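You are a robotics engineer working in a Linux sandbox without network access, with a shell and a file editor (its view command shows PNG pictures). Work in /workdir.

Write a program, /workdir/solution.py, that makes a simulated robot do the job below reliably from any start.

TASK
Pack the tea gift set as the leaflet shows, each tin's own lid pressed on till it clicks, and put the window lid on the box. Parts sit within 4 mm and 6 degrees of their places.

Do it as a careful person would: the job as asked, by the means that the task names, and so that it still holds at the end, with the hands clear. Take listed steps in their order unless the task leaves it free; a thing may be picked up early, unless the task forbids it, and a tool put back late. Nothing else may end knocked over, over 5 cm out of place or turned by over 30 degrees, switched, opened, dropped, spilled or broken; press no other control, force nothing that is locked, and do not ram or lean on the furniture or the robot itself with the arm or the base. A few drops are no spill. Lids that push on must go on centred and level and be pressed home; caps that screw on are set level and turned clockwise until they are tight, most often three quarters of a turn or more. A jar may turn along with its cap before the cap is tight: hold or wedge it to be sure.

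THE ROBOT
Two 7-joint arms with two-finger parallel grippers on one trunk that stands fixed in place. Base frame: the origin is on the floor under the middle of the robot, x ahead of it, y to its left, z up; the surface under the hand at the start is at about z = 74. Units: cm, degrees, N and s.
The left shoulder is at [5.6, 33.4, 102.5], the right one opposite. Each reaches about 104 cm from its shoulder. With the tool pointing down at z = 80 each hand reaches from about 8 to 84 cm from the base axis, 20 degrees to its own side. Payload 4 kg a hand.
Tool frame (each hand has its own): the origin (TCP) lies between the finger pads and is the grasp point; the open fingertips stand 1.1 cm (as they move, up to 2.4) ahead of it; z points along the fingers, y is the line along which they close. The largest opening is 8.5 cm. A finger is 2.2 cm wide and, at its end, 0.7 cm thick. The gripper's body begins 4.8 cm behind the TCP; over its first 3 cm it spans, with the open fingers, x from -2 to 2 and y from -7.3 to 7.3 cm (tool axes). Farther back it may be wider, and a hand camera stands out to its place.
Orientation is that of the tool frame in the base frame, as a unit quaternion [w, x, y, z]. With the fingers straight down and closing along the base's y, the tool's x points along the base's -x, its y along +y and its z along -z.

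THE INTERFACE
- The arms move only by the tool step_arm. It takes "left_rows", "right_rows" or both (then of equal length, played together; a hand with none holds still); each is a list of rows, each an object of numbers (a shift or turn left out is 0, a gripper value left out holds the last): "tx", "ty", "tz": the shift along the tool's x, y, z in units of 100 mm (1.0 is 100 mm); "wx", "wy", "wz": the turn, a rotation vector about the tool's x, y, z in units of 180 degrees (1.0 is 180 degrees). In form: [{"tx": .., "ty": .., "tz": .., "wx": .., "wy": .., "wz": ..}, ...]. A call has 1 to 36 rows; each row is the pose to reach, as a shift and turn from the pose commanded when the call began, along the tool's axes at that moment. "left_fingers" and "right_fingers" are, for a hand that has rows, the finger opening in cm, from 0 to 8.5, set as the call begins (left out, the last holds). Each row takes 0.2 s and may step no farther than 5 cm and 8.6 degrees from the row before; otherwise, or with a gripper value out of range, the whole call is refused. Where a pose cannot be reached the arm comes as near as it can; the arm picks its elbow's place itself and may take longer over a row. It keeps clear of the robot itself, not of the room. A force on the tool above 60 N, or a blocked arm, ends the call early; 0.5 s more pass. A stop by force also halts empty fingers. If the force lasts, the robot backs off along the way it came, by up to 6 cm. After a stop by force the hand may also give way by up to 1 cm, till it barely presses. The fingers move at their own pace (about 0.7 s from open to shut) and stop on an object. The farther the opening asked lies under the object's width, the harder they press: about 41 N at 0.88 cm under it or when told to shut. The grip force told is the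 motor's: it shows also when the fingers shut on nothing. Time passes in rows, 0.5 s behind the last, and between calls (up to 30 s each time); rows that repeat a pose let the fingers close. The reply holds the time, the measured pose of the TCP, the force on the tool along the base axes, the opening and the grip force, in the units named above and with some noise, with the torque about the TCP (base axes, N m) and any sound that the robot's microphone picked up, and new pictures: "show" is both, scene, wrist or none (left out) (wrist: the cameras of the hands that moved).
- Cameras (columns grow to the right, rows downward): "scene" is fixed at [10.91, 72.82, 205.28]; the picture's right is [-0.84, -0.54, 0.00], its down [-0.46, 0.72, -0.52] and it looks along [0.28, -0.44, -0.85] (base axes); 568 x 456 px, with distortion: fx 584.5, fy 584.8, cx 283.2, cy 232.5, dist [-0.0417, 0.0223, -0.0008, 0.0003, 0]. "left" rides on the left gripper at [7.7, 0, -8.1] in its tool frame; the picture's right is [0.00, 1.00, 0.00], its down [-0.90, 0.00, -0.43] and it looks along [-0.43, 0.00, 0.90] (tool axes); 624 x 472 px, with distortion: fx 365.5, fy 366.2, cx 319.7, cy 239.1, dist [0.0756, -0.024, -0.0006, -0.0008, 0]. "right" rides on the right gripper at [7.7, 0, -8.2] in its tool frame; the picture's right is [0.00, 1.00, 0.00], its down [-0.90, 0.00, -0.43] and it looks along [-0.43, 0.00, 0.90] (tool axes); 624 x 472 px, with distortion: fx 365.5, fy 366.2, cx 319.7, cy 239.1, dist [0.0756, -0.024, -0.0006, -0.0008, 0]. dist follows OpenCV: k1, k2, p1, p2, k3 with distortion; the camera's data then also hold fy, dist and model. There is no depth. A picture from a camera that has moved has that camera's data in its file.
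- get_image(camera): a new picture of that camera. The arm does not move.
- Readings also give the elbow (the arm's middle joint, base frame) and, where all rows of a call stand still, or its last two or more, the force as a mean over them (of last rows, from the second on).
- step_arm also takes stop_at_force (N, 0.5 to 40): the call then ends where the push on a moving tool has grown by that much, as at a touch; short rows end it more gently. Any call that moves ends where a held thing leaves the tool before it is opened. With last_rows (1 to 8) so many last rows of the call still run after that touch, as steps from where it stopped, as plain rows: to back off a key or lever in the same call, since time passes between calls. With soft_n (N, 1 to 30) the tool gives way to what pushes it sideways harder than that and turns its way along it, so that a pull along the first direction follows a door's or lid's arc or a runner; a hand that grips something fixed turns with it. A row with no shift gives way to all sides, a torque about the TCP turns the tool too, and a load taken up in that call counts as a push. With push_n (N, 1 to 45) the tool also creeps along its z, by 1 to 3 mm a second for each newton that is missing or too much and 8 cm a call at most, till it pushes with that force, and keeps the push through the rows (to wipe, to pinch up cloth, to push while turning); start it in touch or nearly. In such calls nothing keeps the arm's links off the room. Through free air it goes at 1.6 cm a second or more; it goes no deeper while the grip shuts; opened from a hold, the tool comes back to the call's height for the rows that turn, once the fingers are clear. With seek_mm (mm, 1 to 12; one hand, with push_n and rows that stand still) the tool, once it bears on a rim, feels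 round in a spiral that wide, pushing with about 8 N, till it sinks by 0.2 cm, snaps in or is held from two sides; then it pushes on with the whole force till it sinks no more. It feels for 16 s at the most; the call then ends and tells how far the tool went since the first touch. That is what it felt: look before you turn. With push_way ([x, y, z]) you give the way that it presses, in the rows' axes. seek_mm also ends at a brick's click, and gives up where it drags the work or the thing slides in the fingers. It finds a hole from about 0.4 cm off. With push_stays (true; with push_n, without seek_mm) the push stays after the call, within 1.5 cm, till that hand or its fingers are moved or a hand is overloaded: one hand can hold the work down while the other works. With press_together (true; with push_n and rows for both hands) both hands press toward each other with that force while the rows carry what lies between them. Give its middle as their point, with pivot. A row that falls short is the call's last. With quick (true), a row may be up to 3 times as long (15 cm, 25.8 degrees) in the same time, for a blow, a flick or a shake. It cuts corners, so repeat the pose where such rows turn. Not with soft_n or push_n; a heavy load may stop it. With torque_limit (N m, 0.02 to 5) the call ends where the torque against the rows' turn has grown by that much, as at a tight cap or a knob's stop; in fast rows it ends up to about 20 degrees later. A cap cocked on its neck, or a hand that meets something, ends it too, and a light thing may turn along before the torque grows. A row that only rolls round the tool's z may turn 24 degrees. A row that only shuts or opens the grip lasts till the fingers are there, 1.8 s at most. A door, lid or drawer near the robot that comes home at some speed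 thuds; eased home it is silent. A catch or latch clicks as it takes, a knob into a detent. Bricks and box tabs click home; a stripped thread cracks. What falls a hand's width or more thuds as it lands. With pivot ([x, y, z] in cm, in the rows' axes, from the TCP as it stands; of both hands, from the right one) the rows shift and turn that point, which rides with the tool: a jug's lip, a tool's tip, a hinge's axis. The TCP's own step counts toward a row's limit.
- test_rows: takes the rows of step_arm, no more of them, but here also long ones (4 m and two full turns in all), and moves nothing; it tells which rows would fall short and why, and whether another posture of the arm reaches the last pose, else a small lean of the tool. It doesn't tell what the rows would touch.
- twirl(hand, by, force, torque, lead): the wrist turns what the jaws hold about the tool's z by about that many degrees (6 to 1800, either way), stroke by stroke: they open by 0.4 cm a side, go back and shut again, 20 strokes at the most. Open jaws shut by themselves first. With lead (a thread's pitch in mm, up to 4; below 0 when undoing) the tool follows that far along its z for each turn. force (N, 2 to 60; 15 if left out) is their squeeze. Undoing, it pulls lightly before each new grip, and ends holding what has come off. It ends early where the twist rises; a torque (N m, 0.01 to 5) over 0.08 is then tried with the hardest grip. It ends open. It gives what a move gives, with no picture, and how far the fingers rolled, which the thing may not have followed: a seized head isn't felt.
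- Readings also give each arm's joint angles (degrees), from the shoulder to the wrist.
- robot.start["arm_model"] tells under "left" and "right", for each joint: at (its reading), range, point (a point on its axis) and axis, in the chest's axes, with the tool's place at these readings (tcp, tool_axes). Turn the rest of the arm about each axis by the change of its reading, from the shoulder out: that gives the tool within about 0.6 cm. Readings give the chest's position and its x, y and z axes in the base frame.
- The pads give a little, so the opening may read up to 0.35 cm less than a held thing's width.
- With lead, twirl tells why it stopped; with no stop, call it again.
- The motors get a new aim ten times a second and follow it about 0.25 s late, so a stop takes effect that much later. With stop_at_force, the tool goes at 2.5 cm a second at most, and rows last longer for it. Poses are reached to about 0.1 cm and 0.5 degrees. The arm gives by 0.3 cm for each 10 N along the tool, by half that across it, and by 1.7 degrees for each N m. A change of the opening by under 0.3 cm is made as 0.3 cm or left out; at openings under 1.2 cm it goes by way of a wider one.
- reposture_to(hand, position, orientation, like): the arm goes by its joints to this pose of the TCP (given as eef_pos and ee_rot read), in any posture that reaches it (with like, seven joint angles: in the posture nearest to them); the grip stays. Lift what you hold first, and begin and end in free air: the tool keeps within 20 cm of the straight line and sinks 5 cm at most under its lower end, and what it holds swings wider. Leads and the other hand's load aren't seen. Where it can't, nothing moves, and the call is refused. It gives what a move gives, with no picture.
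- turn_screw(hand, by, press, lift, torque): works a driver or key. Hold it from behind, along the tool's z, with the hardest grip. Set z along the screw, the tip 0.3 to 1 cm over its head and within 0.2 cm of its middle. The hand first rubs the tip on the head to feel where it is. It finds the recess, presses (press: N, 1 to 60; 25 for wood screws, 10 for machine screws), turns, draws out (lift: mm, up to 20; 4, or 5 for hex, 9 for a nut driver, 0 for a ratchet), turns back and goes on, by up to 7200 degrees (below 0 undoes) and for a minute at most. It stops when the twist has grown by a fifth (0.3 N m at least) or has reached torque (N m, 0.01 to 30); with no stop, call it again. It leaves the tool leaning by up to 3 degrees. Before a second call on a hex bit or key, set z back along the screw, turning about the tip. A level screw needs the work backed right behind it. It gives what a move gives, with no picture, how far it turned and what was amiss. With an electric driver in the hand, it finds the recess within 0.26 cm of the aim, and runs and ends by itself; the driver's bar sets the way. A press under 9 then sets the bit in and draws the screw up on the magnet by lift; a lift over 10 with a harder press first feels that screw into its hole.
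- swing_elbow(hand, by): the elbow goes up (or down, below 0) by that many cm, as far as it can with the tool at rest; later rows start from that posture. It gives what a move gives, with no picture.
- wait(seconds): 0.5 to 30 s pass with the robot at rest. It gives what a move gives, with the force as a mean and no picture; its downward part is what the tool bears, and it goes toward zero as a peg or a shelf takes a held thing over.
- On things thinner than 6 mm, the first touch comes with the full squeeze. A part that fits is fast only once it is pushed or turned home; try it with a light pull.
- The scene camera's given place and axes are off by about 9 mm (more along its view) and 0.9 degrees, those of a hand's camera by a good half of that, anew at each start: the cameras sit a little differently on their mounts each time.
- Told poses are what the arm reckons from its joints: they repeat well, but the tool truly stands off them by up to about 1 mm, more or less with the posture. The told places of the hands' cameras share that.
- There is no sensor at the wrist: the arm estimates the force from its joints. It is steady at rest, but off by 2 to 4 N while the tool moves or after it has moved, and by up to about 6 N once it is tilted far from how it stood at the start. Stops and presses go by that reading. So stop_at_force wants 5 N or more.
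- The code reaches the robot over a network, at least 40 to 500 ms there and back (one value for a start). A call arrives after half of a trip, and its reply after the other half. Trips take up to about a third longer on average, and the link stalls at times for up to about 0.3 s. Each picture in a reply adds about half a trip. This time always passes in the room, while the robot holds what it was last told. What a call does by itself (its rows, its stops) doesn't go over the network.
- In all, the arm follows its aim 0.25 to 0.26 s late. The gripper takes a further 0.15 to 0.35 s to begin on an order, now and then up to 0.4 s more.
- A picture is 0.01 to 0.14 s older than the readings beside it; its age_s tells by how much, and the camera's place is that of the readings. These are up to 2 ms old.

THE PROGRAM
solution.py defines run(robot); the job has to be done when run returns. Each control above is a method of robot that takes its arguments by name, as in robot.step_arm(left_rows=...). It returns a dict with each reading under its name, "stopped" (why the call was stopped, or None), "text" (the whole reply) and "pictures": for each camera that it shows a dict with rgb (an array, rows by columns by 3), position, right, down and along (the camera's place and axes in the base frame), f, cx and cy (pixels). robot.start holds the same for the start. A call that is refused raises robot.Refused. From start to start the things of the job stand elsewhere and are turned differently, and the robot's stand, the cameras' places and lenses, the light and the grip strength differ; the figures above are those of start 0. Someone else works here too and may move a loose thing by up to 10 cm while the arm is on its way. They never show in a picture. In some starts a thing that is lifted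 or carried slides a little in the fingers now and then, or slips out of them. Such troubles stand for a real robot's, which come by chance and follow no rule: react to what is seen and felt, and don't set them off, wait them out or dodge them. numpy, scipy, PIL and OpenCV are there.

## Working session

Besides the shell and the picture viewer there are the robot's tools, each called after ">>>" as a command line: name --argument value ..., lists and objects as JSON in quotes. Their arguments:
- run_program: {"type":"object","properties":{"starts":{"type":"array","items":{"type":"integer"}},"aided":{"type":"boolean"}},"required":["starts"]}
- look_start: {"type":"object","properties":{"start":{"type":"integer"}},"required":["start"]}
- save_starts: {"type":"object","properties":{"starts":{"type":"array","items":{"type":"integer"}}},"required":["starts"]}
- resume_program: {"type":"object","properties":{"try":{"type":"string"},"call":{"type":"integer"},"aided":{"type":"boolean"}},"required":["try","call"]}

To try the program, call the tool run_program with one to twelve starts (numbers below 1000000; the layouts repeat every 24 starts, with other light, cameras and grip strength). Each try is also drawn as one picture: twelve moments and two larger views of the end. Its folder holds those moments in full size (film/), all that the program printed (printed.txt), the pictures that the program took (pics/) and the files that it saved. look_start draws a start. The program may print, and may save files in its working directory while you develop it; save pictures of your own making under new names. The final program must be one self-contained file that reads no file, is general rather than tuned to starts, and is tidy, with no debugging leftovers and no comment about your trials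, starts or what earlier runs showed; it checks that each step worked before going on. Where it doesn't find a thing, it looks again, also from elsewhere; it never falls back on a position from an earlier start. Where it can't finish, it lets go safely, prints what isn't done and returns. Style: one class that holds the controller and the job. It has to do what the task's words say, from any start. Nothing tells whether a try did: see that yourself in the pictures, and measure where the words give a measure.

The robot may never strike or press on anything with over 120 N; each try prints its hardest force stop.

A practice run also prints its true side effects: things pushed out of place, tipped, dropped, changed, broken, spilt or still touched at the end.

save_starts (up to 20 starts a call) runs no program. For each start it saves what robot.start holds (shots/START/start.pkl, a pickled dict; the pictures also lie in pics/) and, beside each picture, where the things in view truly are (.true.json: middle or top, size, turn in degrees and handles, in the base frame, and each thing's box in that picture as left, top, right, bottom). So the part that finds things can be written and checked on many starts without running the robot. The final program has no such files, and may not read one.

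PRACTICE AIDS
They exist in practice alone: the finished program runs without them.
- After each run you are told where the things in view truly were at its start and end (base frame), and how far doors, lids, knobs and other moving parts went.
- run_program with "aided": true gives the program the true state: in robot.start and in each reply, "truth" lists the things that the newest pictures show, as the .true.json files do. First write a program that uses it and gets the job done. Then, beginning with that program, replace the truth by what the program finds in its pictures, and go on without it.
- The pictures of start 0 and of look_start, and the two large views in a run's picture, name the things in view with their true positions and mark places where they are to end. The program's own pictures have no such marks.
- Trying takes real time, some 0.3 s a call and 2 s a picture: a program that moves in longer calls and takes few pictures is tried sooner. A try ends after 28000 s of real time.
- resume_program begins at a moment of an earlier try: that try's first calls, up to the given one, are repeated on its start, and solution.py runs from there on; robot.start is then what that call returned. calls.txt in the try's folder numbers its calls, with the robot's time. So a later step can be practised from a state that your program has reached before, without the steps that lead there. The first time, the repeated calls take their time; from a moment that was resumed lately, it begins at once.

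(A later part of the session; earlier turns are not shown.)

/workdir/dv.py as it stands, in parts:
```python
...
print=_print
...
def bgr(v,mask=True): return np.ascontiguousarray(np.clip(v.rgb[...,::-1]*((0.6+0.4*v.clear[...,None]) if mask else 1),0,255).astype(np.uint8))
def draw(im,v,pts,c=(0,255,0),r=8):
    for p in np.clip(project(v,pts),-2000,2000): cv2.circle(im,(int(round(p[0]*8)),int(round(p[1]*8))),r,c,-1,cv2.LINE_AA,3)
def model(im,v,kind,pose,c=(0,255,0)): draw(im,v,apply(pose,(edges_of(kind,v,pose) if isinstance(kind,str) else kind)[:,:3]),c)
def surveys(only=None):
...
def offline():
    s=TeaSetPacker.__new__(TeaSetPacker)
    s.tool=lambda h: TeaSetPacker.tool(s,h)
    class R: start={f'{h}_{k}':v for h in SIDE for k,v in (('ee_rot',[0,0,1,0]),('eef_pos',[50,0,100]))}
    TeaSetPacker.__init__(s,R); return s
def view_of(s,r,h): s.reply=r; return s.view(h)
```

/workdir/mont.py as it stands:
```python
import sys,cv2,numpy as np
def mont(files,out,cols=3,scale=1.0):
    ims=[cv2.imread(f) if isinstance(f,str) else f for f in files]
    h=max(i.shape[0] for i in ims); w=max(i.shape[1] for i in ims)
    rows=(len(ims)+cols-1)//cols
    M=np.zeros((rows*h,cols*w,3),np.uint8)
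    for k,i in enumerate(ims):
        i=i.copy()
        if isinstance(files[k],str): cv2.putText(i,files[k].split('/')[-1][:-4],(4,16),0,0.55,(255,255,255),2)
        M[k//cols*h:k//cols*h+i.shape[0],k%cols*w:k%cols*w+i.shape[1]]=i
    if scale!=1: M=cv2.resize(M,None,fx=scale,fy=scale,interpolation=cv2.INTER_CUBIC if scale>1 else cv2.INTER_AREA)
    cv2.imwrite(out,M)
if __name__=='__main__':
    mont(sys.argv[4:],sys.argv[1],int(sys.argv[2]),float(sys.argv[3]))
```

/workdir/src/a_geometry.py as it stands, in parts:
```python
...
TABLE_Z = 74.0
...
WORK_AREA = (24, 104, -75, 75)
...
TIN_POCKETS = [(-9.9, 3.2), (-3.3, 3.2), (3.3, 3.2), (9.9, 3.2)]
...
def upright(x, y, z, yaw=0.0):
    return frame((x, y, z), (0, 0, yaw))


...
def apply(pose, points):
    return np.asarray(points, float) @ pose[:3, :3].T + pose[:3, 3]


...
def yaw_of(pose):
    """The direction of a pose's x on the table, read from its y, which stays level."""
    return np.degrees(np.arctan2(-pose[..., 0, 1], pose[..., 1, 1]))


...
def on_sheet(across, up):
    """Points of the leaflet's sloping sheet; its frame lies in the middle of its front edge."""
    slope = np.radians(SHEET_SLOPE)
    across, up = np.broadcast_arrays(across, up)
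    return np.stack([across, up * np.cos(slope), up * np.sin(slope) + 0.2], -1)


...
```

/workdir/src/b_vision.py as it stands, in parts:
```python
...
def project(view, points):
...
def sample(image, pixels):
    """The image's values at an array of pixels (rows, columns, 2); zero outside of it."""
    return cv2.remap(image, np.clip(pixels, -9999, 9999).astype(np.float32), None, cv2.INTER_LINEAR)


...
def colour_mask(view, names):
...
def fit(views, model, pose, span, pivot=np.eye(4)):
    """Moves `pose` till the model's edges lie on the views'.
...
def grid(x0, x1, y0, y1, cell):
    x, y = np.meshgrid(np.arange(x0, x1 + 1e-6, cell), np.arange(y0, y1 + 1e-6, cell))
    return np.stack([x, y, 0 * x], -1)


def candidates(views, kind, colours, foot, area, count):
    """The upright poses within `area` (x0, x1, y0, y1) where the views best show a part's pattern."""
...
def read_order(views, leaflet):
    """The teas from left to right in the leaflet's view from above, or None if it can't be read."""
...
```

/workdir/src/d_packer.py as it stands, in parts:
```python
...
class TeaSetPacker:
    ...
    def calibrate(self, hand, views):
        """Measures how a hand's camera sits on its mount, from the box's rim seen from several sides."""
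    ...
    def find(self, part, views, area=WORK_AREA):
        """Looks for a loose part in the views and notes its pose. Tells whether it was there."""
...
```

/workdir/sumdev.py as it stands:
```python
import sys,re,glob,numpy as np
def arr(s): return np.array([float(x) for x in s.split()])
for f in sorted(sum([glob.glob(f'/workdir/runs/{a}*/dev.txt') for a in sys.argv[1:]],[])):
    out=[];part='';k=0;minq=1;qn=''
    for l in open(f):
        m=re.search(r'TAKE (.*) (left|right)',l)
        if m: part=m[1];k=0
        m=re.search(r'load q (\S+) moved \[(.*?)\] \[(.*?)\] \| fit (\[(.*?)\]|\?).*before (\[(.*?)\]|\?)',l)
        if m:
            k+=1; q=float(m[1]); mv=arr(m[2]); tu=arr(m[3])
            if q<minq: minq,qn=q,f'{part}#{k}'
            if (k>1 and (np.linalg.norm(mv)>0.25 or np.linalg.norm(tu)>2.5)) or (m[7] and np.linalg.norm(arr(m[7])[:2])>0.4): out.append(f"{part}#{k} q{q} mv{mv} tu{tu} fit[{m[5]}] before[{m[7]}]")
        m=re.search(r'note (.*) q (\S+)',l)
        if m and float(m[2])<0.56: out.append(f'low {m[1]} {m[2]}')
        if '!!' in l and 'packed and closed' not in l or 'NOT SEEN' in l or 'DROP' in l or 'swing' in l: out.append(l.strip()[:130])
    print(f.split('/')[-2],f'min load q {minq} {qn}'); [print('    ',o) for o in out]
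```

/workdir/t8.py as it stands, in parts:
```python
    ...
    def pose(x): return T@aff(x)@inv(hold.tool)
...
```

>>> run_program --starts '[117,118,119,120,121,122,123,124,125,126,127,128]' --aided true

```text
start 117: the program ran to its end; ended at 727 s after 230 calls; force stops 0; side effects: none; picture: runs/022_start117/film.png
truly, at the start (base frame, cm): tea set box middle [54.2, 2.5, 76.0], turned -169.0 degrees; foam insert middle [82.3, 54.9, 75.2], turned -15.0 degrees; jasmine tea tin middle [76.4, -1.0, 76.6], turned 105.0 degrees; oolong tea tin middle [76.7, 29.7, 76.6], turned 54.0 degrees; rose tea tin middle [66.3, -12.6, 76.6], turned 9.0 degrees; smoked tea tin middle [54.5, 39.2, 76.6], turned 133.0 degrees; tasting cup middle [45.0, 19.5, 75.9], turned 74.0 degrees; tasting cup middle [79.0, 7.9, 75.9], turned -68.0 degrees; tasting cup middle [57.4, 26.6, 75.9], turned 107.0 degrees; bamboo scoop middle [49.5, -26.8, 74.9], turned -169.0 degrees; window lid middle [79.6, -37.5, 77.2], turned 2.0 degrees; jasmine tin lid middle [57.6, 18.7, 74.6], turned 136.0 degrees; oolong tin lid middle [58.5, -17.4, 74.6], turned 113.0 degrees; rose tin lid middle [75.2, 18.9, 74.6], turned 128.0 degrees; smoked tin lid middle [75.9, -19.1, 74.6], turned -115.0 degrees
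truly, at the end (base frame, cm): tea set box middle [54.4, 2.5, 76.0], turned -169.0 degrees; foam insert middle [54.5, 2.4, 75.6], turned -169.0 degrees; jasmine tea tin middle [64.9, 1.2, 77.0], turned 144.0 degrees; rose tea tin middle [51.9, -1.4, 77.0], turned 103.0 degrees; smoked tea tin middle [45.4, -2.4, 77.0], turned -67.0 degrees; tasting cup middle [58.4, 6.7, 76.3], turned 72.0 degrees; tasting cup middle [64.1, 7.7, 76.3], turned -80.0 degrees; tasting cup middle [52.7, 5.7, 76.3], turned 94.0 degrees; bamboo scoop middle [45.3, 4.1, 76.9], turned -169.0 degrees; window lid middle [54.5, 2.6, 79.6], turned 11.0 degrees; jasmine tin lid middle [64.9, 1.2, 79.3], turned 122.0 degrees; oolong tin lid middle [58.4, 0.0, 79.3], turned 125.0 degrees; rose tin lid middle [51.9, -1.4, 79.3], turned 97.0 degrees; smoked tin lid middle [45.4, -2.4, 79.3], turned -86.0 degrees
jasmine tin: it isn't where it was
The set is packed and closed.

start 118: the program ran to its end; ended at 673 s after 209 calls; force stops 0; side effects: none; picture: runs/022_start118/film.png
truly, at the start (base frame, cm): tea set box middle [40.8, -3.0, 76.0], turned -137.0 degrees; foam insert middle [64.5, 43.8, 75.2], turned 9.0 degrees; jasmine tea tin middle [65.9, -0.1, 76.6], turned 76.0 degrees; oolong tea tin middle [44.9, 27.0, 76.6], turned -90.0 degrees; rose tea tin middle [89.1, -22.5, 76.6], turned -87.0 degrees; smoked tea tin middle [71.7, 20.3, 76.6], turned 45.0 degrees; tasting cup middle [61.4, 8.2, 75.9], turned 100.0 degrees; tasting cup middle [62.3, -14.4, 75.9], turned 10.0 degrees; tasting cup middle [62.0, 15.9, 75.9], turned -21.0 degrees; bamboo scoop middle [44.7, -30.2, 74.9], turned 148.0 degrees; window lid middle [65.3, -45.5, 77.2],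 turned 10.0 degrees; jasmine tin lid middle [62.8, 25.5, 74.6], turned 136.0 degrees; oolong tin lid middle [72.0, -11.0, 74.6], turned 40.0 degrees; rose tin lid middle [71.5, 9.5, 74.6], turned -61.0 degrees; smoked tin lid middle [68.8, -24.9, 74.6], turned 138.0 degrees
truly, at the end (base frame, cm): tea set box middle [40.7, -3.2, 76.0], turned -135.0 degrees; foam insert middle [40.8, -3.3, 75.6], turned -136.0 degrees; jasmine tea tin middle [50.2, 1.5, 77.0], turned 114.0 degrees; oolong tea tin middle [45.3, -3.2, 77.0], turned -141.0 degrees; smoked tea tin middle [35.9, -12.6, 77.0], turned -7.0 degrees; tasting cup middle [37.6, -1.7, 76.3], turned 67.0 degrees; tasting cup middle [45.7, 6.3, 76.3], turned 59.0 degrees; tasting cup middle [41.8, 2.3, 76.3], turned -60.0 degrees; window lid middle [40.7, -3.1, 79.6], turned 45.0 degrees; jasmine tin lid middle [50.2, 1.5, 79.3], turned 108.0 degrees; oolong tin lid middle [45.3, -3.2, 79.3], turned 78.0 degrees; rose tin lid middle [40.7, -7.9, 79.3], turned -112.0 degrees; smoked tin lid middle [35.9, -12.6, 79.3], turned 164.0 degrees
The set is packed and closed.

start 119: the program ran to its end; ended at 631 s after 234 calls; force stops 0; side effects: none; picture: runs/022_start119/film.png
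truly, at the start (base frame, cm): tea set box middle [58.1, -2.3, 76.0], turned -92.0 degrees; foam insert middle [69.2, 45.0, 75.2], turned 13.0 degrees; jasmine tea tin middle [53.1, -45.6, 76.6], turned -124.0 degrees; oolong tea tin middle [62.2, 21.2, 76.6], turned 137.0 degrees; rose tea tin middle [50.5, -26.7, 76.6], turned 94.0 degrees; smoked tea tin middle [72.2, -8.7, 76.6], turned 62.0 degrees; tasting cup middle [42.5, 18.0, 75.9], turned 122.0 degrees; tasting cup middle [67.4, -21.8, 75.9], turned -161.0 degrees; tasting cup middle [43.1, -3.2, 75.9], turned 172.0 degrees; bamboo scoop middle [45.4, -39.8, 74.9], turned 90.0 degrees; window lid middle [79.8, -48.6, 77.2], turned 5.0 degrees; jasmine tin lid middle [71.9, -0.3, 74.6], turned -24.0 degrees; oolong tin lid middle [58.9, -27.3, 74.6], turned -171.0 degrees; rose tin lid middle [52.3, 27.7, 74.6], turned -34.0 degrees; smoked tin lid middle [82.3, -34.1, 74.6], turned 174.0 degrees
truly, at the end (base frame, cm): tea set box middle [58.3, -2.4, 76.0], turned -92.0 degrees; foam insert middle [58.4, -2.4, 75.6], turned -92.0 degrees; jasmine tea tin middle [62.0, 7.4, 77.0], turned -90.0 degrees; tasting cup middle [55.3, 8.1, 76.3], turned 120.0 degrees; tasting cup middle [55.1, 2.4, 76.3], turned 145.0 degrees; window lid middle [58.4, -2.4, 79.6], turned 89.0 degrees; jasmine tin lid middle [62.0, 7.4, 79.3], turned -43.0 degrees; oolong tin lid middle [61.7, 0.7, 79.3], turned -148.0 degrees
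oolong tin: it slipped out of the fingers
The set is packed and closed.

start 120: the program ran to its end; ended at 583 s after 208 calls; force stops 0; side effects: none; picture: runs/022_start120/film.png
truly, at the start (base frame, cm): tea set box middle [50.5, 7.3, 76.0], turned 0.0 degrees; foam insert middle [76.1, 48.8, 75.2], turned -170.0 degrees; jasmine tea tin middle [89.7, -26.3, 76.6], turned 131.0 degrees; oolong tea tin middle [79.5, 24.9, 76.6], turned -120.0 degrees; rose tea tin middle [61.4, -24.8, 76.6], turned 91.0 degrees; smoked tea tin middle [75.7, 34.1, 76.6], turned 36.0 degrees; tasting cup middle [60.5, 33.8, 75.9], turned -26.0 degrees; tasting cup middle [77.2, 3.0, 75.9], turned -138.0 degrees; tasting cup middle [59.1, 22.5, 75.9], turned -84.0 degrees; bamboo scoop middle [43.8, -23.4, 74.9], turned 140.0 degrees; window lid middle [62.9, -45.0, 77.2], turned -19.0 degrees; jasmine tin lid middle [41.6, 22.0, 74.6], turned -66.0 degrees; oolong tin lid middle [56.3, -9.2, 74.6], turned 114.0 degrees; rose tin lid middle [71.8, 13.3, 74.6], turned -77.0 degrees; smoked tin lid middle [67.2, -13.5, 74.6], turned 7.0 degrees
truly, at the end (base frame, cm): tea set box middle [50.6, 7.3, 76.0], turned 0.0 degrees; foam insert middle [50.6, 7.4, 75.6], turned -180.0 degrees; jasmine tea tin middle [60.6, 4.2, 77.0], turned 179.0 degrees; rose tea tin middle [47.3, 4.1, 77.0], turned 120.0 degrees; smoked tea tin middle [40.7, 4.1, 77.0], turned -6.0 degrees; tasting cup middle [55.1, 10.8, 76.3], turned -55.0 degrees; tasting cup middle [61.0, 10.9, 76.3], turned -151.0 degrees; tasting cup middle [49.4, 10.8, 76.3], turned -102.0 degrees; bamboo scoop middle [41.7, 11.0, 76.9], turned -180.0 degrees; window lid middle [50.6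, 7.3, 79.6], turned 0.0 degrees; jasmine tin lid middle [60.6, 4.2, 79.3], turned -78.0 degrees; oolong tin lid middle [54.0, 4.3, 79.3], turned 126.0 degrees; rose tin lid middle [47.3, 4.1, 79.3], turned -95.0 degrees; smoked tin lid middle [40.7, 4.1, 79.3], turned 31.0 degrees
The set is packed and closed.

start 121: the program ran to its end; ended at 199 s after 60 calls; force stops 0; side effects: none; picture: runs/022_start121/film.png
truly, at the start (base frame, cm): tea set box middle [57.7, 3.4, 76.0], turned -91.0 degrees; foam insert middle [66.9, 50.6, 75.2], turned -157.0 degrees; jasmine tea tin middle [73.2, -12.1, 76.6], turned 122.0 degrees; oolong tea tin middle [40.7, 1.6, 76.6], turned -130.0 degrees; rose tea tin middle [81.7, -21.2, 76.6], turned 154.0 degrees; smoked tea tin middle [61.5, 31.7, 76.6], turned -97.0 degrees; tasting cup middle [46.3, 35.2, 75.9], turned -123.0 degrees; tasting cup middle [63.3, -20.6, 75.9], turned -120.0 degrees; tasting cup middle [43.3, 15.4, 75.9], turned -45.0 degrees; bamboo scoop middle [45.4, -10.4, 74.9], turned -63.0 degrees; window lid middle [64.0, -40.9, 77.2], turned 165.0 degrees; jasmine tin lid middle [70.2, 32.9, 74.6], turned -35.0 degrees; oolong tin lid middle [54.1, -21.1, 74.6], turned -111.0 degrees; rose tin lid middle [85.8, 34.6, 74.6], turned 102.0 degrees; smoked tin lid middle [72.8, 4.1, 74.6], turned -123.0 degrees
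truly, at the end (base frame, cm): tea set box middle [57.7, 3.4, 76.0], turned -91.0 degrees; foam insert middle [66.9, 50.6, 75.2], turned -157.0 degrees; jasmine tea tin middle [73.2, -12.1, 76.6], turned 122.0 degrees; oolong tea tin middle [40.7, 1.6, 76.6], turned -130.0 degrees; rose tea tin middle [81.7, -21.2, 76.6], turned 154.0 degrees; tasting cup middle [46.3, 35.2, 75.9], turned -123.0 degrees; tasting cup middle [63.3, -20.6, 75.9], turned -120.0 degrees; tasting cup middle [43.3, 15.4, 75.9], turned -45.0 degrees; bamboo scoop middle [45.4, -10.4, 74.9], turned -63.0 degrees; window lid middle [64.0, -40.9, 77.2], turned 165.0 degrees; jasmine tin lid middle [70.2, 32.9, 74.6], turned -35.0 degrees; oolong tin lid middle [54.1, -21.1, 74.6], turned -111.0 degrees; rose tin lid middle [85.8, 34.6, 74.6], turned 102.0 degrees; smoked tin lid middle [72.8, 4.1, 74.6], turned -123.0 degrees
Stopped: the leaflet can't be read
Not packed: foam insert, jasmine tin, oolong tin, rose tin, smoked tin, jasmine lid, oolong lid, rose lid, smoked lid, cup 1, cup 2, cup 3, scoop, window lid

start 122: the program ran to its end; ended at 694 s after 255 calls; force stops 0; side effects: none; picture: runs/022_start122/film.png
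truly, at the start (base frame, cm): tea set box middle [50.8, 3.2, 76.0], turned 101.0 degrees; foam insert middle [59.4, 45.0, 75.2], turned 11.0 degrees; jasmine tea tin middle [76.0, -29.4, 76.6], turned 148.0 degrees; oolong tea tin middle [71.7, 27.5, 76.6], turned 170.0 degrees; rose tea tin middle [55.7, -31.5, 76.6], turned 69.0 degrees; smoked tea tin middle [43.0, 23.7, 76.6], turned 97.0 degrees; tasting cup middle [54.2, 22.9, 75.9], turned 91.0 degrees; tasting cup middle [67.8, -30.5, 75.9], turned -27.0 degrees; tasting cup middle [69.3, -7.5, 75.9], turned 136.0 degrees; bamboo scoop middle [42.4, -30.2, 74.9], turned 113.0 degrees; window lid middle [55.5, -49.9, 77.2], turned 160.0 degrees; jasmine tin lid middle [70.4, 2.7, 74.6], turned -104.0 degrees; oolong tin lid middle [70.9, -18.9, 74.6], turned -132.0 degrees; rose tin lid middle [65.4, 12.5, 74.6], turned 96.0 degrees; smoked tin lid middle [88.9, -25.9, 74.6], turned 103.0 degrees
truly, at the end (base frame, cm): tea set box middle [51.0, 3.2, 76.0], turned 102.0 degrees; foam insert middle [51.1, 3.2, 75.6], turned -78.0 degrees; jasmine tea tin middle [52.4, 13.6, 77.0], turned 178.0 degrees; oolong tea tin middle [53.7, 7.1, 77.0], turned 176.0 degrees; rose tea tin middle [55.0, 0.6, 77.0], turned 21.0 degrees; smoked tea tin middle [56.3, -5.8, 77.0], turned 7.0 degrees; tasting cup middle [48.0, 1.3, 76.3], turned 103.0 degrees; tasting cup middle [46.9, 6.9, 76.3], turned -3.0 degrees; tasting cup middle [45.8, 12.7, 76.3], turned 149.0 degrees; bamboo scoop middle [49.5, -6.1, 76.9], turned 101.0 degrees; window lid middle [51.1, 3.1, 79.6], turned -78.0 degrees; jasmine tin lid middle [52.4, 13.6, 79.3], turned -98.0 degrees; oolong tin lid middle [53.7, 7.1, 79.3], turned -108.0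 degrees; rose tin lid middle [55.0, 0.6, 79.3], turned 84.0 degrees; smoked tin lid middle [56.3, -5.8, 79.3], turned 114.0 degrees
jasmine tin: it isn't where it was
window lid: it slipped out of the fingers
The set is packed and closed.

start 123: the program ran to its end; ended at 660 s after 232 calls; force stops 0; side effects: none; picture: runs/022_start123/film.png
truly, at the start (base frame, cm): tea set box middle [39.7, -2.5, 76.0], turned 10.0 degrees; foam insert middle [59.8, 43.2, 75.2], turned 20.0 degrees; jasmine tea tin middle [68.0, -17.6, 76.6], turned -123.0 degrees; oolong tea tin middle [64.6, 23.4, 76.6], turned 94.0 degrees; rose tea tin middle [82.3, -30.7, 76.6], turned 166.0 degrees; smoked tea tin middle [66.4, 9.3, 76.6], turned -120.0 degrees; tasting cup middle [36.3, 12.5, 75.9], turned 175.0 degrees; tasting cup middle [72.0, -29.9, 75.9], turned 84.0 degrees; tasting cup middle [46.8, 26.9, 75.9], turned -132.0 degrees; bamboo scoop middle [63.3, -4.0, 74.9], turned -98.0 degrees; window lid middle [65.1, -48.9, 77.2], turned 12.0 degrees; jasmine tin lid middle [82.7, 25.2, 74.6], turned -86.0 degrees; oolong tin lid middle [53.8, -17.2, 74.6], turned 81.0 degrees; rose tin lid middle [54.4, 16.4, 74.6], turned 180.0 degrees; smoked tin lid middle [55.8, -24.5, 74.6], turned -10.0 degrees; leaflet middle [86.5, -2.7, 87.3], turned -94.0 degrees
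truly, at the end (base frame, cm): tea set box middle [39.8, -2.5, 76.0], turned 10.0 degrees; foam insert middle [39.8, -2.5, 75.6], turned -170.0 degrees; jasmine tea tin middle [50.1, -4.0, 77.0], turned -101.0 degrees; rose tea tin middle [37.1, -6.1, 77.0], turned 93.0 degrees; smoked tea tin middle [30.5, -7.4, 77.0], turned -116.0 degrees; tasting cup middle [43.7, 1.7, 76.3], turned -169.0 degrees; tasting cup middle [49.4, 2.6, 76.3], turned 113.0 degrees; tasting cup middle [38.0, 0.7, 76.3], turned -147.0 degrees; window lid middle [39.8, -2.5, 79.6], turned 10.0 degrees; jasmine tin lid middle [50.1, -4.0, 79.3], turned -117.0 degrees; oolong tin lid middle [43.5, -5.1, 79.3], turned 97.0 degrees; rose tin lid middle [37.1, -6.1, 79.3], turned 165.0 degrees; smoked tin lid middle [30.5, -7.4, 79.3], turned 25.0 degrees
foam insert: the fingers met something
The set is packed and closed.

start 124: the program ran to its end; ended at 630 s after 209 calls; force stops 0; side effects: none; picture: runs/022_start124/film.png
truly, at the start (base frame, cm): tea set box middle [58.5, 1.6, 76.0], turned -89.0 degrees; foam insert middle [54.0, 47.6, 75.2], turned -163.0 degrees; jasmine tea tin middle [62.7, -25.9, 76.6], turned 149.0 degrees; oolong tea tin middle [72.5, 11.0, 76.6], turned 99.0 degrees; rose tea tin middle [71.4, -11.7, 76.6], turned 34.0 degrees; smoked tea tin middle [75.6, 32.4, 76.6], turned 170.0 degrees; tasting cup middle [72.2, 19.9, 75.9], turned -149.0 degrees; tasting cup middle [49.4, -28.7, 75.9], turned 123.0 degrees; tasting cup middle [40.6, 10.0, 75.9], turned -138.0 degrees; bamboo scoop middle [46.2, -12.4, 74.9], turned -67.0 degrees; window lid middle [58.0, -45.8, 77.2], turned 173.0 degrees; jasmine tin lid middle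 [37.0, 29.5, 74.6], turned -92.0 degrees; oolong tin lid middle [56.5, -18.0, 74.6], turned 4.0 degrees; rose tin lid middle [53.7, 23.2, 74.6], turned -116.0 degrees; smoked tin lid middle [71.3, -27.0, 74.6], turned 139.0 degrees; leaflet middle [88.1, 0.9, 87.3], turned -91.0 degrees
truly, at the end (base frame, cm): tea set box middle [58.7, 1.6, 76.0], turned -88.0 degrees; foam insert middle [58.8, 1.5, 75.6], turned -88.0 degrees; jasmine tea tin middle [61.8, 11.6, 77.0], turned 156.0 degrees; oolong tea tin middle [62.0, 5.0, 77.0], turned 88.0 degrees; rose tea tin middle [62.1, -1.7, 77.0], turned 29.0 degrees; smoked tea tin middle [62.3, -8.3, 77.0], turned 153.0 degrees; tasting cup middle [55.5, 0.2, 76.3], turned -147.0 degrees; tasting cup middle [55.2, 11.9, 76.3], turned 137.0 degrees; tasting cup middle [55.3, 6.1, 76.3], turned -118.0 degrees; bamboo scoop middle [55.7, -7.3, 76.9], turned -88.0 degrees; window lid middle [58.8, 1.6, 79.6], turned -88.0 degrees; jasmine tin lid middle [61.8, 11.6, 79.3], turned -12.0 degrees; oolong tin lid middle [62.0, 5.0, 79.3], turned 22.0 degrees; rose tin lid middle [62.1, -1.7, 79.3], turned -132.0 degrees; smoked tin lid middle [62.3, -8.3, 79.3], turned 159.0 degrees
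The set is packed and closed.

start 125: the program ran to its end; ended at 521 s after 198 calls; force stops 0; side effects: none; picture: runs/022_start125/film.png
truly, at the start (base frame, cm): tea set box middle [46.4, 11.8, 76.0], turned 179.0 degrees; foam insert middle [69.0, 48.0, 75.2], turned 148.0 degrees; jasmine tea tin middle [39.0, -9.2, 76.6], turned 98.0 degrees; oolong tea tin middle [67.4, 26.7, 76.6], turned 105.0 degrees; rose tea tin middle [68.7, -26.3, 76.6], turned -92.0 degrees; smoked tea tin middle [72.7, 16.8, 76.6], turned -91.0 degrees; tasting cup middle [60.2, -2.8, 75.9], turned -139.0 degrees; tasting cup middle [70.8, -10.6, 75.9], turned -117.0 degrees; tasting cup middle [42.1, 33.0, 75.9], turned 91.0 degrees; bamboo scoop middle [51.6, -11.7, 74.9], turned 94.0 degrees; window lid middle [46.7, -44.5, 77.2], turned 0.0 degrees; jasmine tin lid middle [57.9, 27.9, 74.6], turned 115.0 degrees; oolong tin lid middle [71.6, 2.7, 74.6], turned -151.0 degrees; rose tin lid middle [74.7, 28.3, 74.6], turned 175.0 degrees; smoked tin lid middle [43.0, -24.7, 74.6], turned 3.0 degrees
truly, at the end (base frame, cm): tea set box middle [46.5, 11.8, 76.0], turned 179.0 degrees; foam insert middle [46.6, 11.7, 75.6], turned -1.0 degrees; jasmine tea tin middle [36.8, 15.2, 77.0], turned -144.0 degrees; oolong tea tin middle [43.3, 15.1, 77.0], turned 79.0 degrees; rose tea tin middle [50.0, 14.9, 77.0], turned -70.0 degrees; tasting cup middle [36.1, 8.6, 76.3], turned 136.0 degrees; tasting cup middle [41.9, 8.5, 76.3], turned 59.0 degrees; bamboo scoop middle [55.4, 8.1, 76.9], turned -1.0 degrees; window lid middle [46.6, 11.8, 79.6], turned -1.0 degrees; jasmine tin lid middle [36.8, 15.2, 79.3], turned 90.0 degrees; oolong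 tin lid middle [43.3, 15.1, 79.3], turned -170.0 degrees; rose tin lid middle [50.0, 14.9, 79.3], turned 156.0 degrees; smoked tin lid middle [56.7, 14.6, 79.3], turned 37.0 degrees
The set is packed and closed.

start 126: the program ran to its end; ended at 829 s after 276 calls; force stops 0; side effects: none; picture: runs/022_start126/film.png
truly, at the start (base frame, cm): tea set box middle [59.4, -3.2, 76.0], turned -90.0 degrees; foam insert middle [69.4, 41.4, 75.2], turned 26.0 degrees; jasmine tea tin middle [74.6, -11.7, 76.6], turned -148.0 degrees; oolong tea tin middle [42.8, 28.8, 76.6], turned 121.0 degrees; rose tea tin middle [43.0, -32.0, 76.6], turned 12.0 degrees; smoked tea tin middle [70.0, 18.8, 76.6], turned 71.0 degrees; tasting cup middle [37.9, 12.3, 75.9], turned 124.0 degrees; tasting cup middle [63.0, -23.2, 75.9], turned 42.0 degrees; tasting cup middle [73.7, 1.8, 75.9], turned -115.0 degrees; bamboo scoop middle [42.8, -11.9, 74.9], turned -157.0 degrees; window lid middle [62.6, -50.6, 77.2], turned 2.0 degrees; jasmine tin lid middle [61.5, 19.3, 74.6], turned -118.0 degrees; oolong tin lid middle [53.9, -24.5, 74.6], turned 99.0 degrees; rose tin lid middle [74.2, 10.8, 74.6], turned -168.0 degrees; smoked tin lid middle [66.8, -33.7, 74.6], turned 51.0 degrees
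truly, at the end (base frame, cm): tea set box middle [59.5, -3.2, 76.0], turned -90.0 degrees; foam insert middle [59.6, -3.1, 75.6], turned -90.0 degrees; jasmine tea tin middle [62.6, 6.7, 77.0], turned -146.0 degrees; oolong tea tin middle [62.7, 0.3, 77.0], turned -173.0 degrees; rose tea tin middle [62.8, -6.5, 77.0], turned 19.0 degrees; smoked tea tin middle [62.9, -12.9, 77.0], turned 66.0 degrees; tasting cup middle [56.1, 7.1, 76.3], turned 47.0 degrees; tasting cup middle [56.2, -4.4, 76.3], turned 45.0 degrees; tasting cup middle [56.1, 1.5, 76.3], turned -120.0 degrees; bamboo scoop middle [56.2, -11.9, 76.9], turned -89.0 degrees; window lid middle [59.5, -3.2, 79.6], turned 90.0 degrees; jasmine tin lid middle [62.6, 6.7, 79.3], turned -129.0 degrees; oolong tin lid middle [62.7, 0.3, 79.3], turned 123.0 degrees; rose tin lid middle [62.8, -6.5, 79.3], turned -179.0 degrees; smoked tin lid middle [62.9, -12.9, 79.3], turned 69.0 degrees
rose tin: it isn't where it was
rose tin: it slipped out of the fingers
window lid: it slipped out of the fingers
The set is packed and closed.

start 127: the program ran to its end; ended at 603 s after 209 calls; force stops 0; side effects: none; picture: runs/022_start127/film.png
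truly, at the start (base frame, cm): tea set box middle [61.1, -0.6, 76.0], turned -89.0 degrees; foam insert middle [53.7, 42.0, 75.2], turned -5.0 degrees; jasmine tea tin middle [73.3, -20.7, 76.6], turned 29.0 degrees; oolong tea tin middle [73.8, 14.8, 76.6], turned -160.0 degrees; rose tea tin middle [74.5, 1.4, 76.6], turned -134.0 degrees; smoked tea tin middle [37.5, 24.0, 76.6], turned -90.0 degrees; tasting cup middle [52.1, 19.7, 75.9], turned -145.0 degrees; tasting cup middle [46.5, -1.5, 75.9], turned -10.0 degrees; tasting cup middle [60.9, 19.1, 75.9], turned -79.0 degrees; bamboo scoop middle [55.1, -23.3, 74.9], turned 86.0 degrees; window lid middle [63.3, -50.1, 77.2], turned -167.0 degrees; jasmine tin lid middle [64.1, 27.2, 74.6], turned -85.0 degrees; oolong tin lid middle [44.2, -18.1, 74.6], turned -146.0 degrees; rose tin lid middle [75.8, 27.2, 74.6], turned 111.0 degrees; smoked tin lid middle [81.0, -32.8, 74.6], turned 120.0 degrees
truly, at the end (base frame, cm): tea set box middle [61.3, -0.5, 76.0], turned -88.0 degrees; foam insert middle [61.4, -0.4, 75.6], turned -88.0 degrees; jasmine tea tin middle [64.1, 9.6, 77.0], turned 44.0 degrees; oolong tea tin middle [64.5, 3.1, 77.0], turned -176.0 degrees; rose tea tin middle [64.7, -3.6, 77.0], turned -131.0 degrees; smoked tea tin middle [65.0, -10.1, 77.0], turned -130.0 degrees; tasting cup middle [58.0, -1.7, 76.3], turned -137.0 degrees; tasting cup middle [57.6, 9.8, 76.3], turned 9.0 degrees; tasting cup middle [57.7, 4.1, 76.3], turned -77.0 degrees; bamboo scoop middle [58.4, -9.3, 76.9], turned 92.0 degrees; window lid middle [61.3, -0.5, 79.6], turned -87.0 degrees; jasmine tin lid middle [64.1, 9.6, 79.3], turned -97.0 degrees; oolong tin lid middle [64.5, 3.1, 79.3], turned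 -167.0 degrees; rose tin lid middle [64.7, -3.6, 79.3], turned 83.0 degrees; smoked tin lid middle [65.0, -10.1, 79.3], turned 146.0 degrees
The set is packed and closed.

start 128: the program ran to its end; ended at 891 s after 319 calls; force stops 0; side effects: none; picture: runs/022_start128/film.png
truly, at the start (base frame, cm): tea set box middle [64.6, 6.3, 76.0], turned -101.0 degrees; foam insert middle [64.8, 50.6, 75.2], turned -177.0 degrees; jasmine tea tin middle [37.8, -6.4, 76.6], turned -84.0 degrees; oolong tea tin middle [39.3, 33.7, 76.6], turned 76.0 degrees; rose tea tin middle [69.5, -17.4, 76.6], turned 18.0 degrees; smoked tea tin middle [64.7, 28.3, 76.6], turned -61.0 degrees; tasting cup middle [82.2, 33.1, 75.9], turned 178.0 degrees; tasting cup middle [77.3, -20.3, 75.9], turned -129.0 degrees; tasting cup middle [49.4, 27.3, 75.9], turned -172.0 degrees; bamboo scoop middle [46.6, -29.2, 74.9], turned -95.0 degrees; window lid middle [65.5, -39.8, 77.2], turned 179.0 degrees; jasmine tin lid middle [73.3, 33.6, 74.6], turned -94.0 degrees; oolong tin lid middle [49.4, -7.8, 74.6], turned -72.0 degrees; rose tin lid middle [47.5, 18.2, 74.6], turned -175.0 degrees; smoked tin lid middle [54.0, -19.8, 74.6], turned -76.0 degrees
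truly, at the end (base frame, cm): tea set box middle [64.7, 6.4, 76.0], turned -101.0 degrees; foam insert middle [64.8, 6.5, 75.6], turned -101.0 degrees; jasmine tea tin middle [69.8, 15.6, 77.0], turned -64.0 degrees; oolong tea tin middle [68.5, 9.1, 77.0], turned 101.0 degrees; rose tea tin middle [67.3, 2.5, 77.0], turned 6.0 degrees; smoked tea tin middle [66.0, -3.8, 77.0], turned -84.0 degrees; tasting cup middle [63.5, 17.4, 76.3], turned -138.0 degrees; tasting cup middle [61.3, 6.0, 76.3], turned -134.0 degrees; tasting cup middle [62.3, 11.7, 76.3], turned 170.0 degrees; bamboo scoop middle [59.6, -1.6, 77.4], turned 79.0 degrees; window lid middle [64.6, 6.4, 79.6], turned -101.0 degrees; jasmine tin lid middle [69.8, 15.6, 79.3], turned -106.0 degrees; oolong tin lid middle [68.5, 9.1, 79.3], turned -53.0 degrees; rose tin lid middle [67.3, 2.5, 79.3], turned -169.0 degrees; smoked tin lid middle [66.0, -3.8, 79.3], turned -64.0 degrees
window lid: it isn't where it was
window lid: it isn't where it was
window lid: it isn't where it was
The set is packed and closed.
```

```bash
cd /workdir; python3 sumdev.py 022 | cut -c1-200; awk '/TAKE scoop/,0' runs/022_start128/dev.txt | cut -c1-230
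```

```text
022_start117 min load q 0.71 rose tin#1
     low jasmine tin 0.00
     !! jasmine tin: it isn't where it was
     scoop#3 q0.93 mv[ 0.14  0.01 -0.15] tu[-0.  -3.5  0. ] fit[ 0.05  0.14 -0.16] before[-0.11  0.09 -0.13]
022_start118 min load q 0.55 smoked tin#3
     scoop#3 q1.0 mv[ 0.28  0.05 -0.03] tu[ 0.  -1.8  0. ] fit[0.31 0.2  0.03] before[ 0.11 -0.07 -0.02]
022_start119 min load q 0.6 rose tin#1
     [58 192]   DROP [('oolong tea tin', [62.2, 21.5, 76.6], 0)]
     !! oolong tin: it slipped out of the fingers
     low smoked lid 0.48
022_start120 min load q 0.56 smoked tin#3
     low smoked lid 0.50
022_start121 min load q 1 
     !! Stopped: the leaflet can't be read
     !! Not packed: foam insert, jasmine tin, oolong tin, rose tin, smoked tin, jasmine lid, oolong lid, rose lid, smoked lid, cup 1, c
022_start122 min load q 0.6 rose tin#1
     low jasmine tin 0.07
     !! jasmine tin: it isn't where it was
     smoked lid#3 q0.97 mv[0.08 0.03 0.03] tu[ 0.  -3.6 -0. ] fit[-0.05  0.11 -0.  ] before[-0.06  0.03 -0.04]
     scoop#3 q0.8 mv[ 0.33  0.   -0.02] tu[-0.  -2.5  0. ] fit[-0.05  0.46 -0.  ] before[ 0.03  0.06 -0.08]
     [224 606]   DROP [('window lid', [55.5, -49.8, 77.2], 0)]
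     !! window lid: it slipped out of the fingers
     window lid#2 q0.98 mv[ 0.17  0.   -0.42] tu[-0.   0.  -0.2] fit[-0.02  0.08  0.07] before[ 0.01 -0.09  0.5 ]
022_start123 min load q 0.66 smoked tin#3
     !! foam insert: the fingers met something
022_start124 min load q 0.56 smoked tin#3
     low smoked lid 0.52
022_start125 min load q 0.5 smoked tin#3
     foam insert#2 q0.97 mv[ 0.31  0.15 -0.05] tu[-1.1  0.1 -1.3] fit[ 0.07 -0.03 -0.04] before[-0.24 -0.19  0.01]
022_start126 min load q 0.59 smoked tin#2
     foam insert#2 q0.98 mv[ 0.14 -0.22 -0.04] tu[-2.  -1.8 -0.4] fit[-0.05  0.09 -0.02] before[0.13 0.19 0.02]
     low rose tin 0.03
     !! rose tin: it isn't where it was
     [89 308]   DROP [('oolong tin lid', [53.9, -24.5, 74.6], 0)]
     !! rose tin: it slipped out of the fingers
     low smoked lid 0.53
     [245 733]   DROP [('window lid', [62.7, -50.7, 77.2], 0)]
     !! window lid: it slipped out of the fingers
022_start127 min load q 0.72 rose lid#3
022_start128 min load q 0.55 smoked tin#3
     low smoked lid 0.54
     scoop#3 q0.92 mv[-0.06  0.01  0.04] tu[0.  2.6 0. ] fit[-0.05 -0.07  0.16] before[-0.03 -0.05 -0.24]
     low window lid 0.43
     !! window lid: it isn't where it was
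     low window lid 0.44
     !! window lid: it isn't where it was
     low window lid 0.41
     !! window lid: it isn't where it was
[230 629] TAKE scoop right tilt 21 from [ 46.37 -29.31  74.  ] cost 8.6
[232 637]   note scoop q 0.96 [-0.04 -0.05  0.  ]
[235 644]   load q 0.84 moved [-0.01 -0.2   0.35] [0.  0.1 0. ] | fit [-0.36 -0.12  0.3 ] dyaw 0.5 tilt 0.1/3 | before [-0.16 -0.15 -0.05] dyaw 0.5 tilt 0.0/3 gap 2.68
[238 655]   load q 0.89 moved [-0.15  0.15 -0.02] [ 0.  -0.9 -0. ] | fit [ 0.05 -0.18  0.24] dyaw 0.7 tilt 0.8/2 | before [ 0.24 -0.04 -0.1 ] dyaw 0.7 tilt 0.2/2 gap 2.68
[238 655]   note scoop q 1.00 
[238 655]   target box-true [-0.12 -0.1   0.  ] dyaw 0.1 tilt 0.0/0 | local [0.03 0.02] | local-true [-0.17 -0.2   0.  ] dyaw -0.1 tilt 0.0/0
[240 661]     right at [59.44 -2.07 79.71] e [-0.04  0.05  0.47] F [-1.6, 2.5, 0.8] d): touch 
[240 661]   load q 0.92 moved [-0.06  0.01  0.04] [0.  2.6 0. ] | fit [-0.05 -0.07  0.16] dyaw -0.1 tilt 2.9/6 | before [-0.03 -0.05 -0.24] dyaw -0.1 tilt 0.2/6 gap 2.68
[244 672]   note jasmine lid q 0.72 [ 0.1   0.11 -0.36]
[244 672]   note oolong lid q 0.93 [ 0.03 -0.01 -0.15]
[244 672]   note rose lid q 0.70 [ 0.06 -0.09 -0.17]
[244 672]   note smoked lid q 0.88 [ 0.06  0.07 -0.28]
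[244 672]   note cup 1 q 0.69 [0.16 0.02 0.04]
[244 672]   note cup 2 q 0.73 [ 0.1  -0.01  0.18]
[244 672]   note cup 3 q 0.77 [0.18 0.01 0.27]
[244 672]   note scoop q 0.96 [-0.13 -0.05  0.34]
[244 672] TAKE window lid right tilt 14 from [ 65.27 -38.7   74.  ] cost 10.7
[245 678]   note window lid q 0.43 [0.04 0.13 0.  ]
!! window lid: it isn't where it was
[263 727] STOCK True box [-0.13  0.06  0.  ] dyaw -0.1 tilt 0.0/0 [('window lid', [65.3, -38.7])]
[263 727] TAKE window lid right tilt 14 from [ 65.27 -38.69  74.  ] cost 10.7
[265 737]   note window lid q 0.44 [0.05 0.15 0.  ]
!! window lid: it isn't where it was
[283 785] STOCK True box [-0.13  0.05  0.  ] dyaw -0.1 tilt 0.0/0 [('window lid', [65.3, -38.7])]
[283 785] TAKE window lid right tilt 14 from [ 65.28 -38.69  74.  ] cost 10.7
[285 794]   note window lid q 0.41 [0.05 0.14 0.  ]
!! window lid: it isn't where it was
[303 843] STOCK True box [-0.12  0.04  0.  ] dyaw -0.1 tilt 0.0/0 [('window lid', [65.3, -39.8])]
[303 843] TAKE window lid right tilt 14 from [ 65.26 -39.83  74.  ] cost 10.7
[305 852]   note window lid q 0.97 [ 0.03 -0.15  0.  ]
[308 858]   load q 0.96 moved [ 0.02 -0.12  0.03] [-0.1  0.2 -0. ] | fit [-0.19 -0.12 -0.02] dyaw -0.6 tilt 0.2/0 | before [-0.21 -0.01 -0.05] dyaw -0.6 tilt 0.0/0 gap 1.4
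[312 868]   load q 0.98 moved [-0.01  0.08  0.  ] [0.1 0.  0. ] | fit [-0.04 -0.18  0.05] dyaw 0.0 tilt 0.1/0 | before [ 0.04 -0.19  0.04] dyaw -0.0 tilt 0.1/0 gap 1.4
[312 868]   target box-true [-0.12 -0.16  0.  ] dyaw -0.3 tilt 0.0/0 | local [0. 0.] | local-true 
[314 873]     right at [64.44  5.75 83.89] e [ 0.06 -0.02  0.35] F [-0.1, 1.9, 5.3]  
[314 873]   load q 0.98 moved [-0.02  0.09 -0.02] [0.1 0.2 0.2] | fit [-0.03 -0.16  0.04] dyaw -0.3 tilt 0.1/0 | before [ 0.05 -0.17  0.06] dyaw -0.5 tilt 0.2/0 gap 1.4
[315 876]     right at [64.44  5.75 83.89] e [ 0.06 -0.02  0.35] F [-1.1, 2.3, 1.6]  
[318 884]   note window lid q 0.95 [-0.11 -0.03 -0.01]
!! The set is packed and closed.
[319 891] END [] cpu 41
```

```bash
cd /workdir && grep -B3 -A2 "met something" runs/022_start123/dev.txt | cut -c1-260; cat > t16.py <<'E'
from dv import *
for name,S,T in surveys([121]):
    s=offline(); views=[]
    for h in S:
        V=[view_of(s,r,h) for r in S[h]]
        it=iter(V[4:]); s.look_from=lambda *a: next(it)
        s.calibrate(h,V[:4]); views+=V[:4]
    print([t for t in T if t['name']=='leaflet'])
    ims=[bgr(v) for v in (views[3],views[7])]
    for k,g in enumerate(candidates(views,'leaflet',('paper',),TABLE_Z,WORK_AREA,8)):
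        f=fit(views,'leaflet',g,(1,1,0,0,0,5)); print(g[:2,3],yaw_of(g),f.pose[:2,3],yaw_of(f.pose),f.quality,read_order(views,f.pose))
        if k==0:
            for im,v in zip(ims,(views[3],views[7])):
                model(im,v,'leaflet',f.pose)
                draw(im,v,apply(f.pose,on_sheet(13.45+0.42*np.array(TIN_POCKETS)[:,0],6.1)),(0,0,255))
    mont(ims,'view/a.png',2,1)
E
rm -f view/a.png; python3 t16.py
```

```text
[25 89] TAKE foam insert left tilt 21 from [59.67 43.13 74.  ] cost 5.2
[27 110]   note foam insert q 1.00 [ 0.02 -0.04  0.  ]
[29 116]     left at [58.63 42.9  77.81] e [ 0.01 -0.01  1.06] F [1.5, -1.1, 2.9] ): touch 
!! foam insert: the fingers met something
[48 164] STOCK True box [ 0.05 -0.01  0.  ] dyaw 0.3 tilt 0.0/0 [('foam insert', [50.4, 44.4]), ('jasmine tin', [68.0, -17.6]), ('oolong tin', [64.5, 23.4]), ('rose tin', [82.3, -30.7]), ('smoked tin', [66.4, 9.2]), ('jasmine lid', [82.6, 25.1]), ('oolong lid'
[48 164] TAKE foam insert left tilt 21 from [50.43 44.39 74.  ] cost 5.6
[{'name': 'leaflet', 'centre': [89.7, 7.0, 87.3], 'size': [42.0, 19.3, 26.5], 'yaw': -90.0, 'tilt': 0, 'foot_top_z': [74.0, 100.5], 'box': [383, 391, 645, 485]}]
[80.  7.] -89.99999999999999 [80.    6.95] -89.98465237465045 0.889344262295082 None
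[80.  10.5] -89.99999999999999 [79.99 10.94] -89.95615385769858 0.4745762711864407 None
[80. 14.] -92.0 [79.99 13.68] -89.97304608914119 0.47161572052401746 None
[80.  17.5] -92.0 [79.99 17.02] -89.9512852647612 0.4636363636363636 None
[80.   3.5] -89.99999999999999 [79.99  2.97] -90.01078225605778 0.4581673306772908 None
[85.5  7. ] -88.0 [85.76  6.81] -89.67438904972249 0.28 None
[85.5  3.5] -88.0 [85.66  2.62] -89.13333928373258 0.3217391304347826 None
[80. 21.] -92.0 [79.98 21.44] -89.858781056462 0.5283018867924528 None
```

View /workdir/view/a.png

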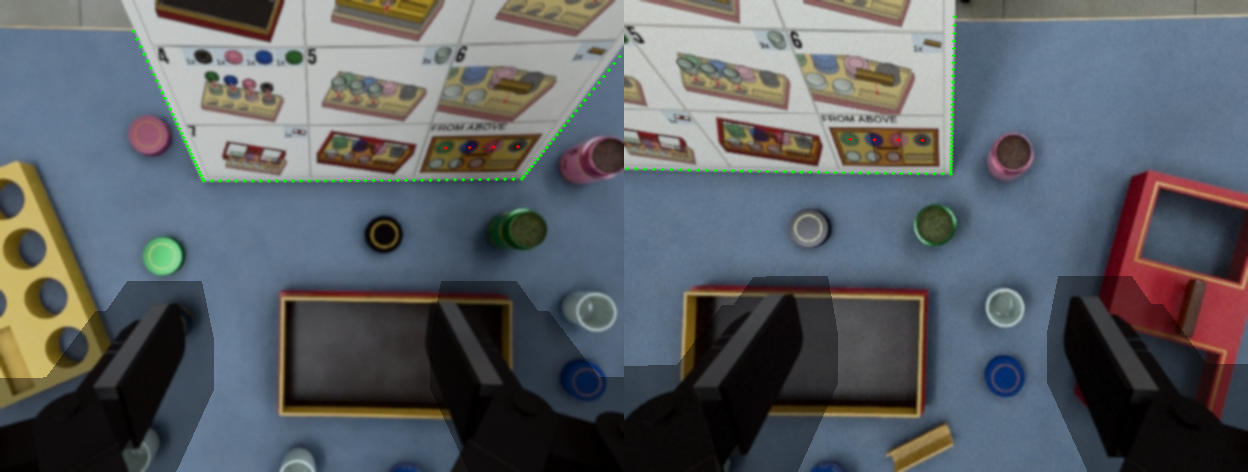

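```bash
cd /workdir && cat > t17.py <<'E'
from dv import *
import os
C=pickle.load(open('/tmp/cal.pkl','rb')) if os.path.exists('/tmp/cal.pkl') else {}
out={}
for name,S,T in surveys():
    if len(S)<2: continue
    s=offline(); views=[]
    for h in S:
        V=[view_of(s,r,h) for r in S[h]]
        it=iter(V[4:]); s.look_from=lambda *a: next(it)
        s.calibrate(h,V[:4]); views+=V[:4]
    s.find(s.leaflet,views)
    spots = grid(-0.45, 0.45, -0.45, 0.45, 0.15).reshape(-1, 3); row=[]
    for x,_ in TIN_POCKETS:
        P=apply(s.leaflet.pose,on_sheet(13.45+0.42*x+spots[:,0],6.1+spots[:,1]))
        px=[sample(v.rgb,project(v,P)[None])[0][sample(v.clear,project(v,P)[None])[0]>0.99] for v in views]
        row.append(np.median(np.vstack(px),axis=0))
    out[name]=np.array(row)
pickle.dump(out,open('/tmp/leaf.pkl','wb'))
X=np.array(list(out.values()))
print(len(X)); print(X.mean(0)); print(X.min(0)); print(X.max(0)); print(out['022_start121'])
N=X/X.sum(2,keepdims=True); print(N.mean(0).round(3),N.std(0).round(3))
E
python3 t17.py
```

```text
Traceback (most recent call last):
  File "/workdir/t17.py", line 15, in <module>
    P=apply(s.leaflet.pose,on_sheet(13.45+0.42*x+spots[:,0],6.1+spots[:,1]))
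  File "<string>", line 124, in apply
TypeError: 'NoneType' object is not subscriptable
```

```bash
cd /workdir && sed -i 's/^    s.find(s.leaflet,views)/    if not s.find(s.leaflet,views): print(name,"NOT FOUND",[(g[:2,3],round(fit(views,"leaflet",g,(1,1,0,0,0,5)).quality,2)) for g in candidates(views,"leaflet",("paper",),TABLE_Z,WORK_AREA,8)],[t["centre"] for t in T if t["name"]=="leaflet"]); continue\n    print(name[4:],round(fit(views,"leaflet",s.leaflet.pose,(1,1,0,0,0,5)).quality,2),end=" ")/' t17.py && python3 t17.py
```

```text
022_start128 NOT FOUND [(array([103. , -35.5]), np.float64(0.02)), (array([103., -39.]), np.float64(0.02)), (array([103., -45.]), np.float64(0.02)), (array([103. , -50.5]), np.float64(0.0)), (array([103., -32.]), np.float64(0.03)), (array([103.5, -29. ]), 0.0), (array([103.5, -25. ]), 0.0), (array([103., -54.]), np.float64(0.0))] []
start127 0.87 start126 0.88 start125 0.9 start124 0.86 start123 0.88 start122 0.88 start121 0.89 start120 0.92 start119 0.92 start118 0.88 start117 0.97 start116 0.93 start115 0.92 start114 0.9 start113 0.9 start112 0.94 start111 0.85 start108 0.81 start104 0.85 start110 0.78 start107 0.93 start105 0.89 start102 0.9 start109 0.89 start106 0.88 start103 0.9 start4 0.83 start1 0.91 start0 0.95 start1 0.93 start2 0.87 start3 0.92 start5 0.79 start7 0.86 start11 0.94 start13 0.85 start17 0.84 start19 0.92 start21 0.83 start22 0.9 40
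[[ 52.28  83.08  50.39]
 [ 29.44  27.99  70.67]
 [117.18  53.23  64.82]
 [ 42.66  40.44  37.76]]
[[ 44.91  74.11  40.26]
 [ 22.78  23.59  63.71]
 [106.22  45.47  54.98]
 [ 38.12  35.17  31.7 ]]
[[ 62.38  95.12  63.09]
 [ 35.88  34.59  77.8 ]
 [126.73  60.53  72.41]
 [ 48.79  47.78  44.27]]
[[ 55.41  81.3   51.79]
 [ 32.48  29.96  64.4 ]
 [106.22  60.53  65.57]
 [ 48.79  47.78  44.27]]
[[0.28 0.45 0.27]
 [0.23 0.22 0.55]
 [0.5  0.23 0.28]
 [0.35 0.34 0.31]] [[0.01 0.01 0.01]
 [0.01 0.01 0.02]
 [0.02 0.01 0.01]
 [0.01 0.   0.01]]
```

```bash
cd /workdir && cat > t16.py <<'E'
from dv import *
for name,S,T in surveys([128]):
    s=offline(); views=[]
    for h in S:
        V=[view_of(s,r,h) for r in S[h]]
        it=iter(V[4:]); s.look_from=lambda *a: next(it)
        s.calibrate(h,V[:4]); views+=V[:4]
    ims=[bgr(v) for v in (views[3],views[7])]+[cv2.cvtColor((colour_mask(v,('paper',))*255).astype(np.uint8),8) for v in (views[3],views[7])]
    mont(ims,'view/a.png',2,0.8)
    for v in (views[3],views[7]):
        P=apply(upright(79.6,5.9,74,-92),on_sheet(np.linspace(-20,20,9),0.6)); print(sample(v.hsv,project(v,P)[None])[0].T)
E
rm -f view/a.png; python3 t16.py
```

```text
[[249.38 171.81  64.74  47.69 198.48  95.86  50.74  22.02 130.07]
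 [  0.     0.01   0.01   0.01   0.01   0.01   0.01   0.02   0.02]
 [  0.65   0.66   0.64   0.64   0.62   0.63   0.53   0.49   0.53]]
[[204.39 205.19 205.2  204.91 205.   204.83 203.81 202.86 204.66]
 [  0.12   0.12   0.12   0.12   0.12   0.12   0.12   0.12   0.12]
 [  0.55   0.56   0.56   0.56   0.56   0.55   0.55   0.55   0.56]]
```

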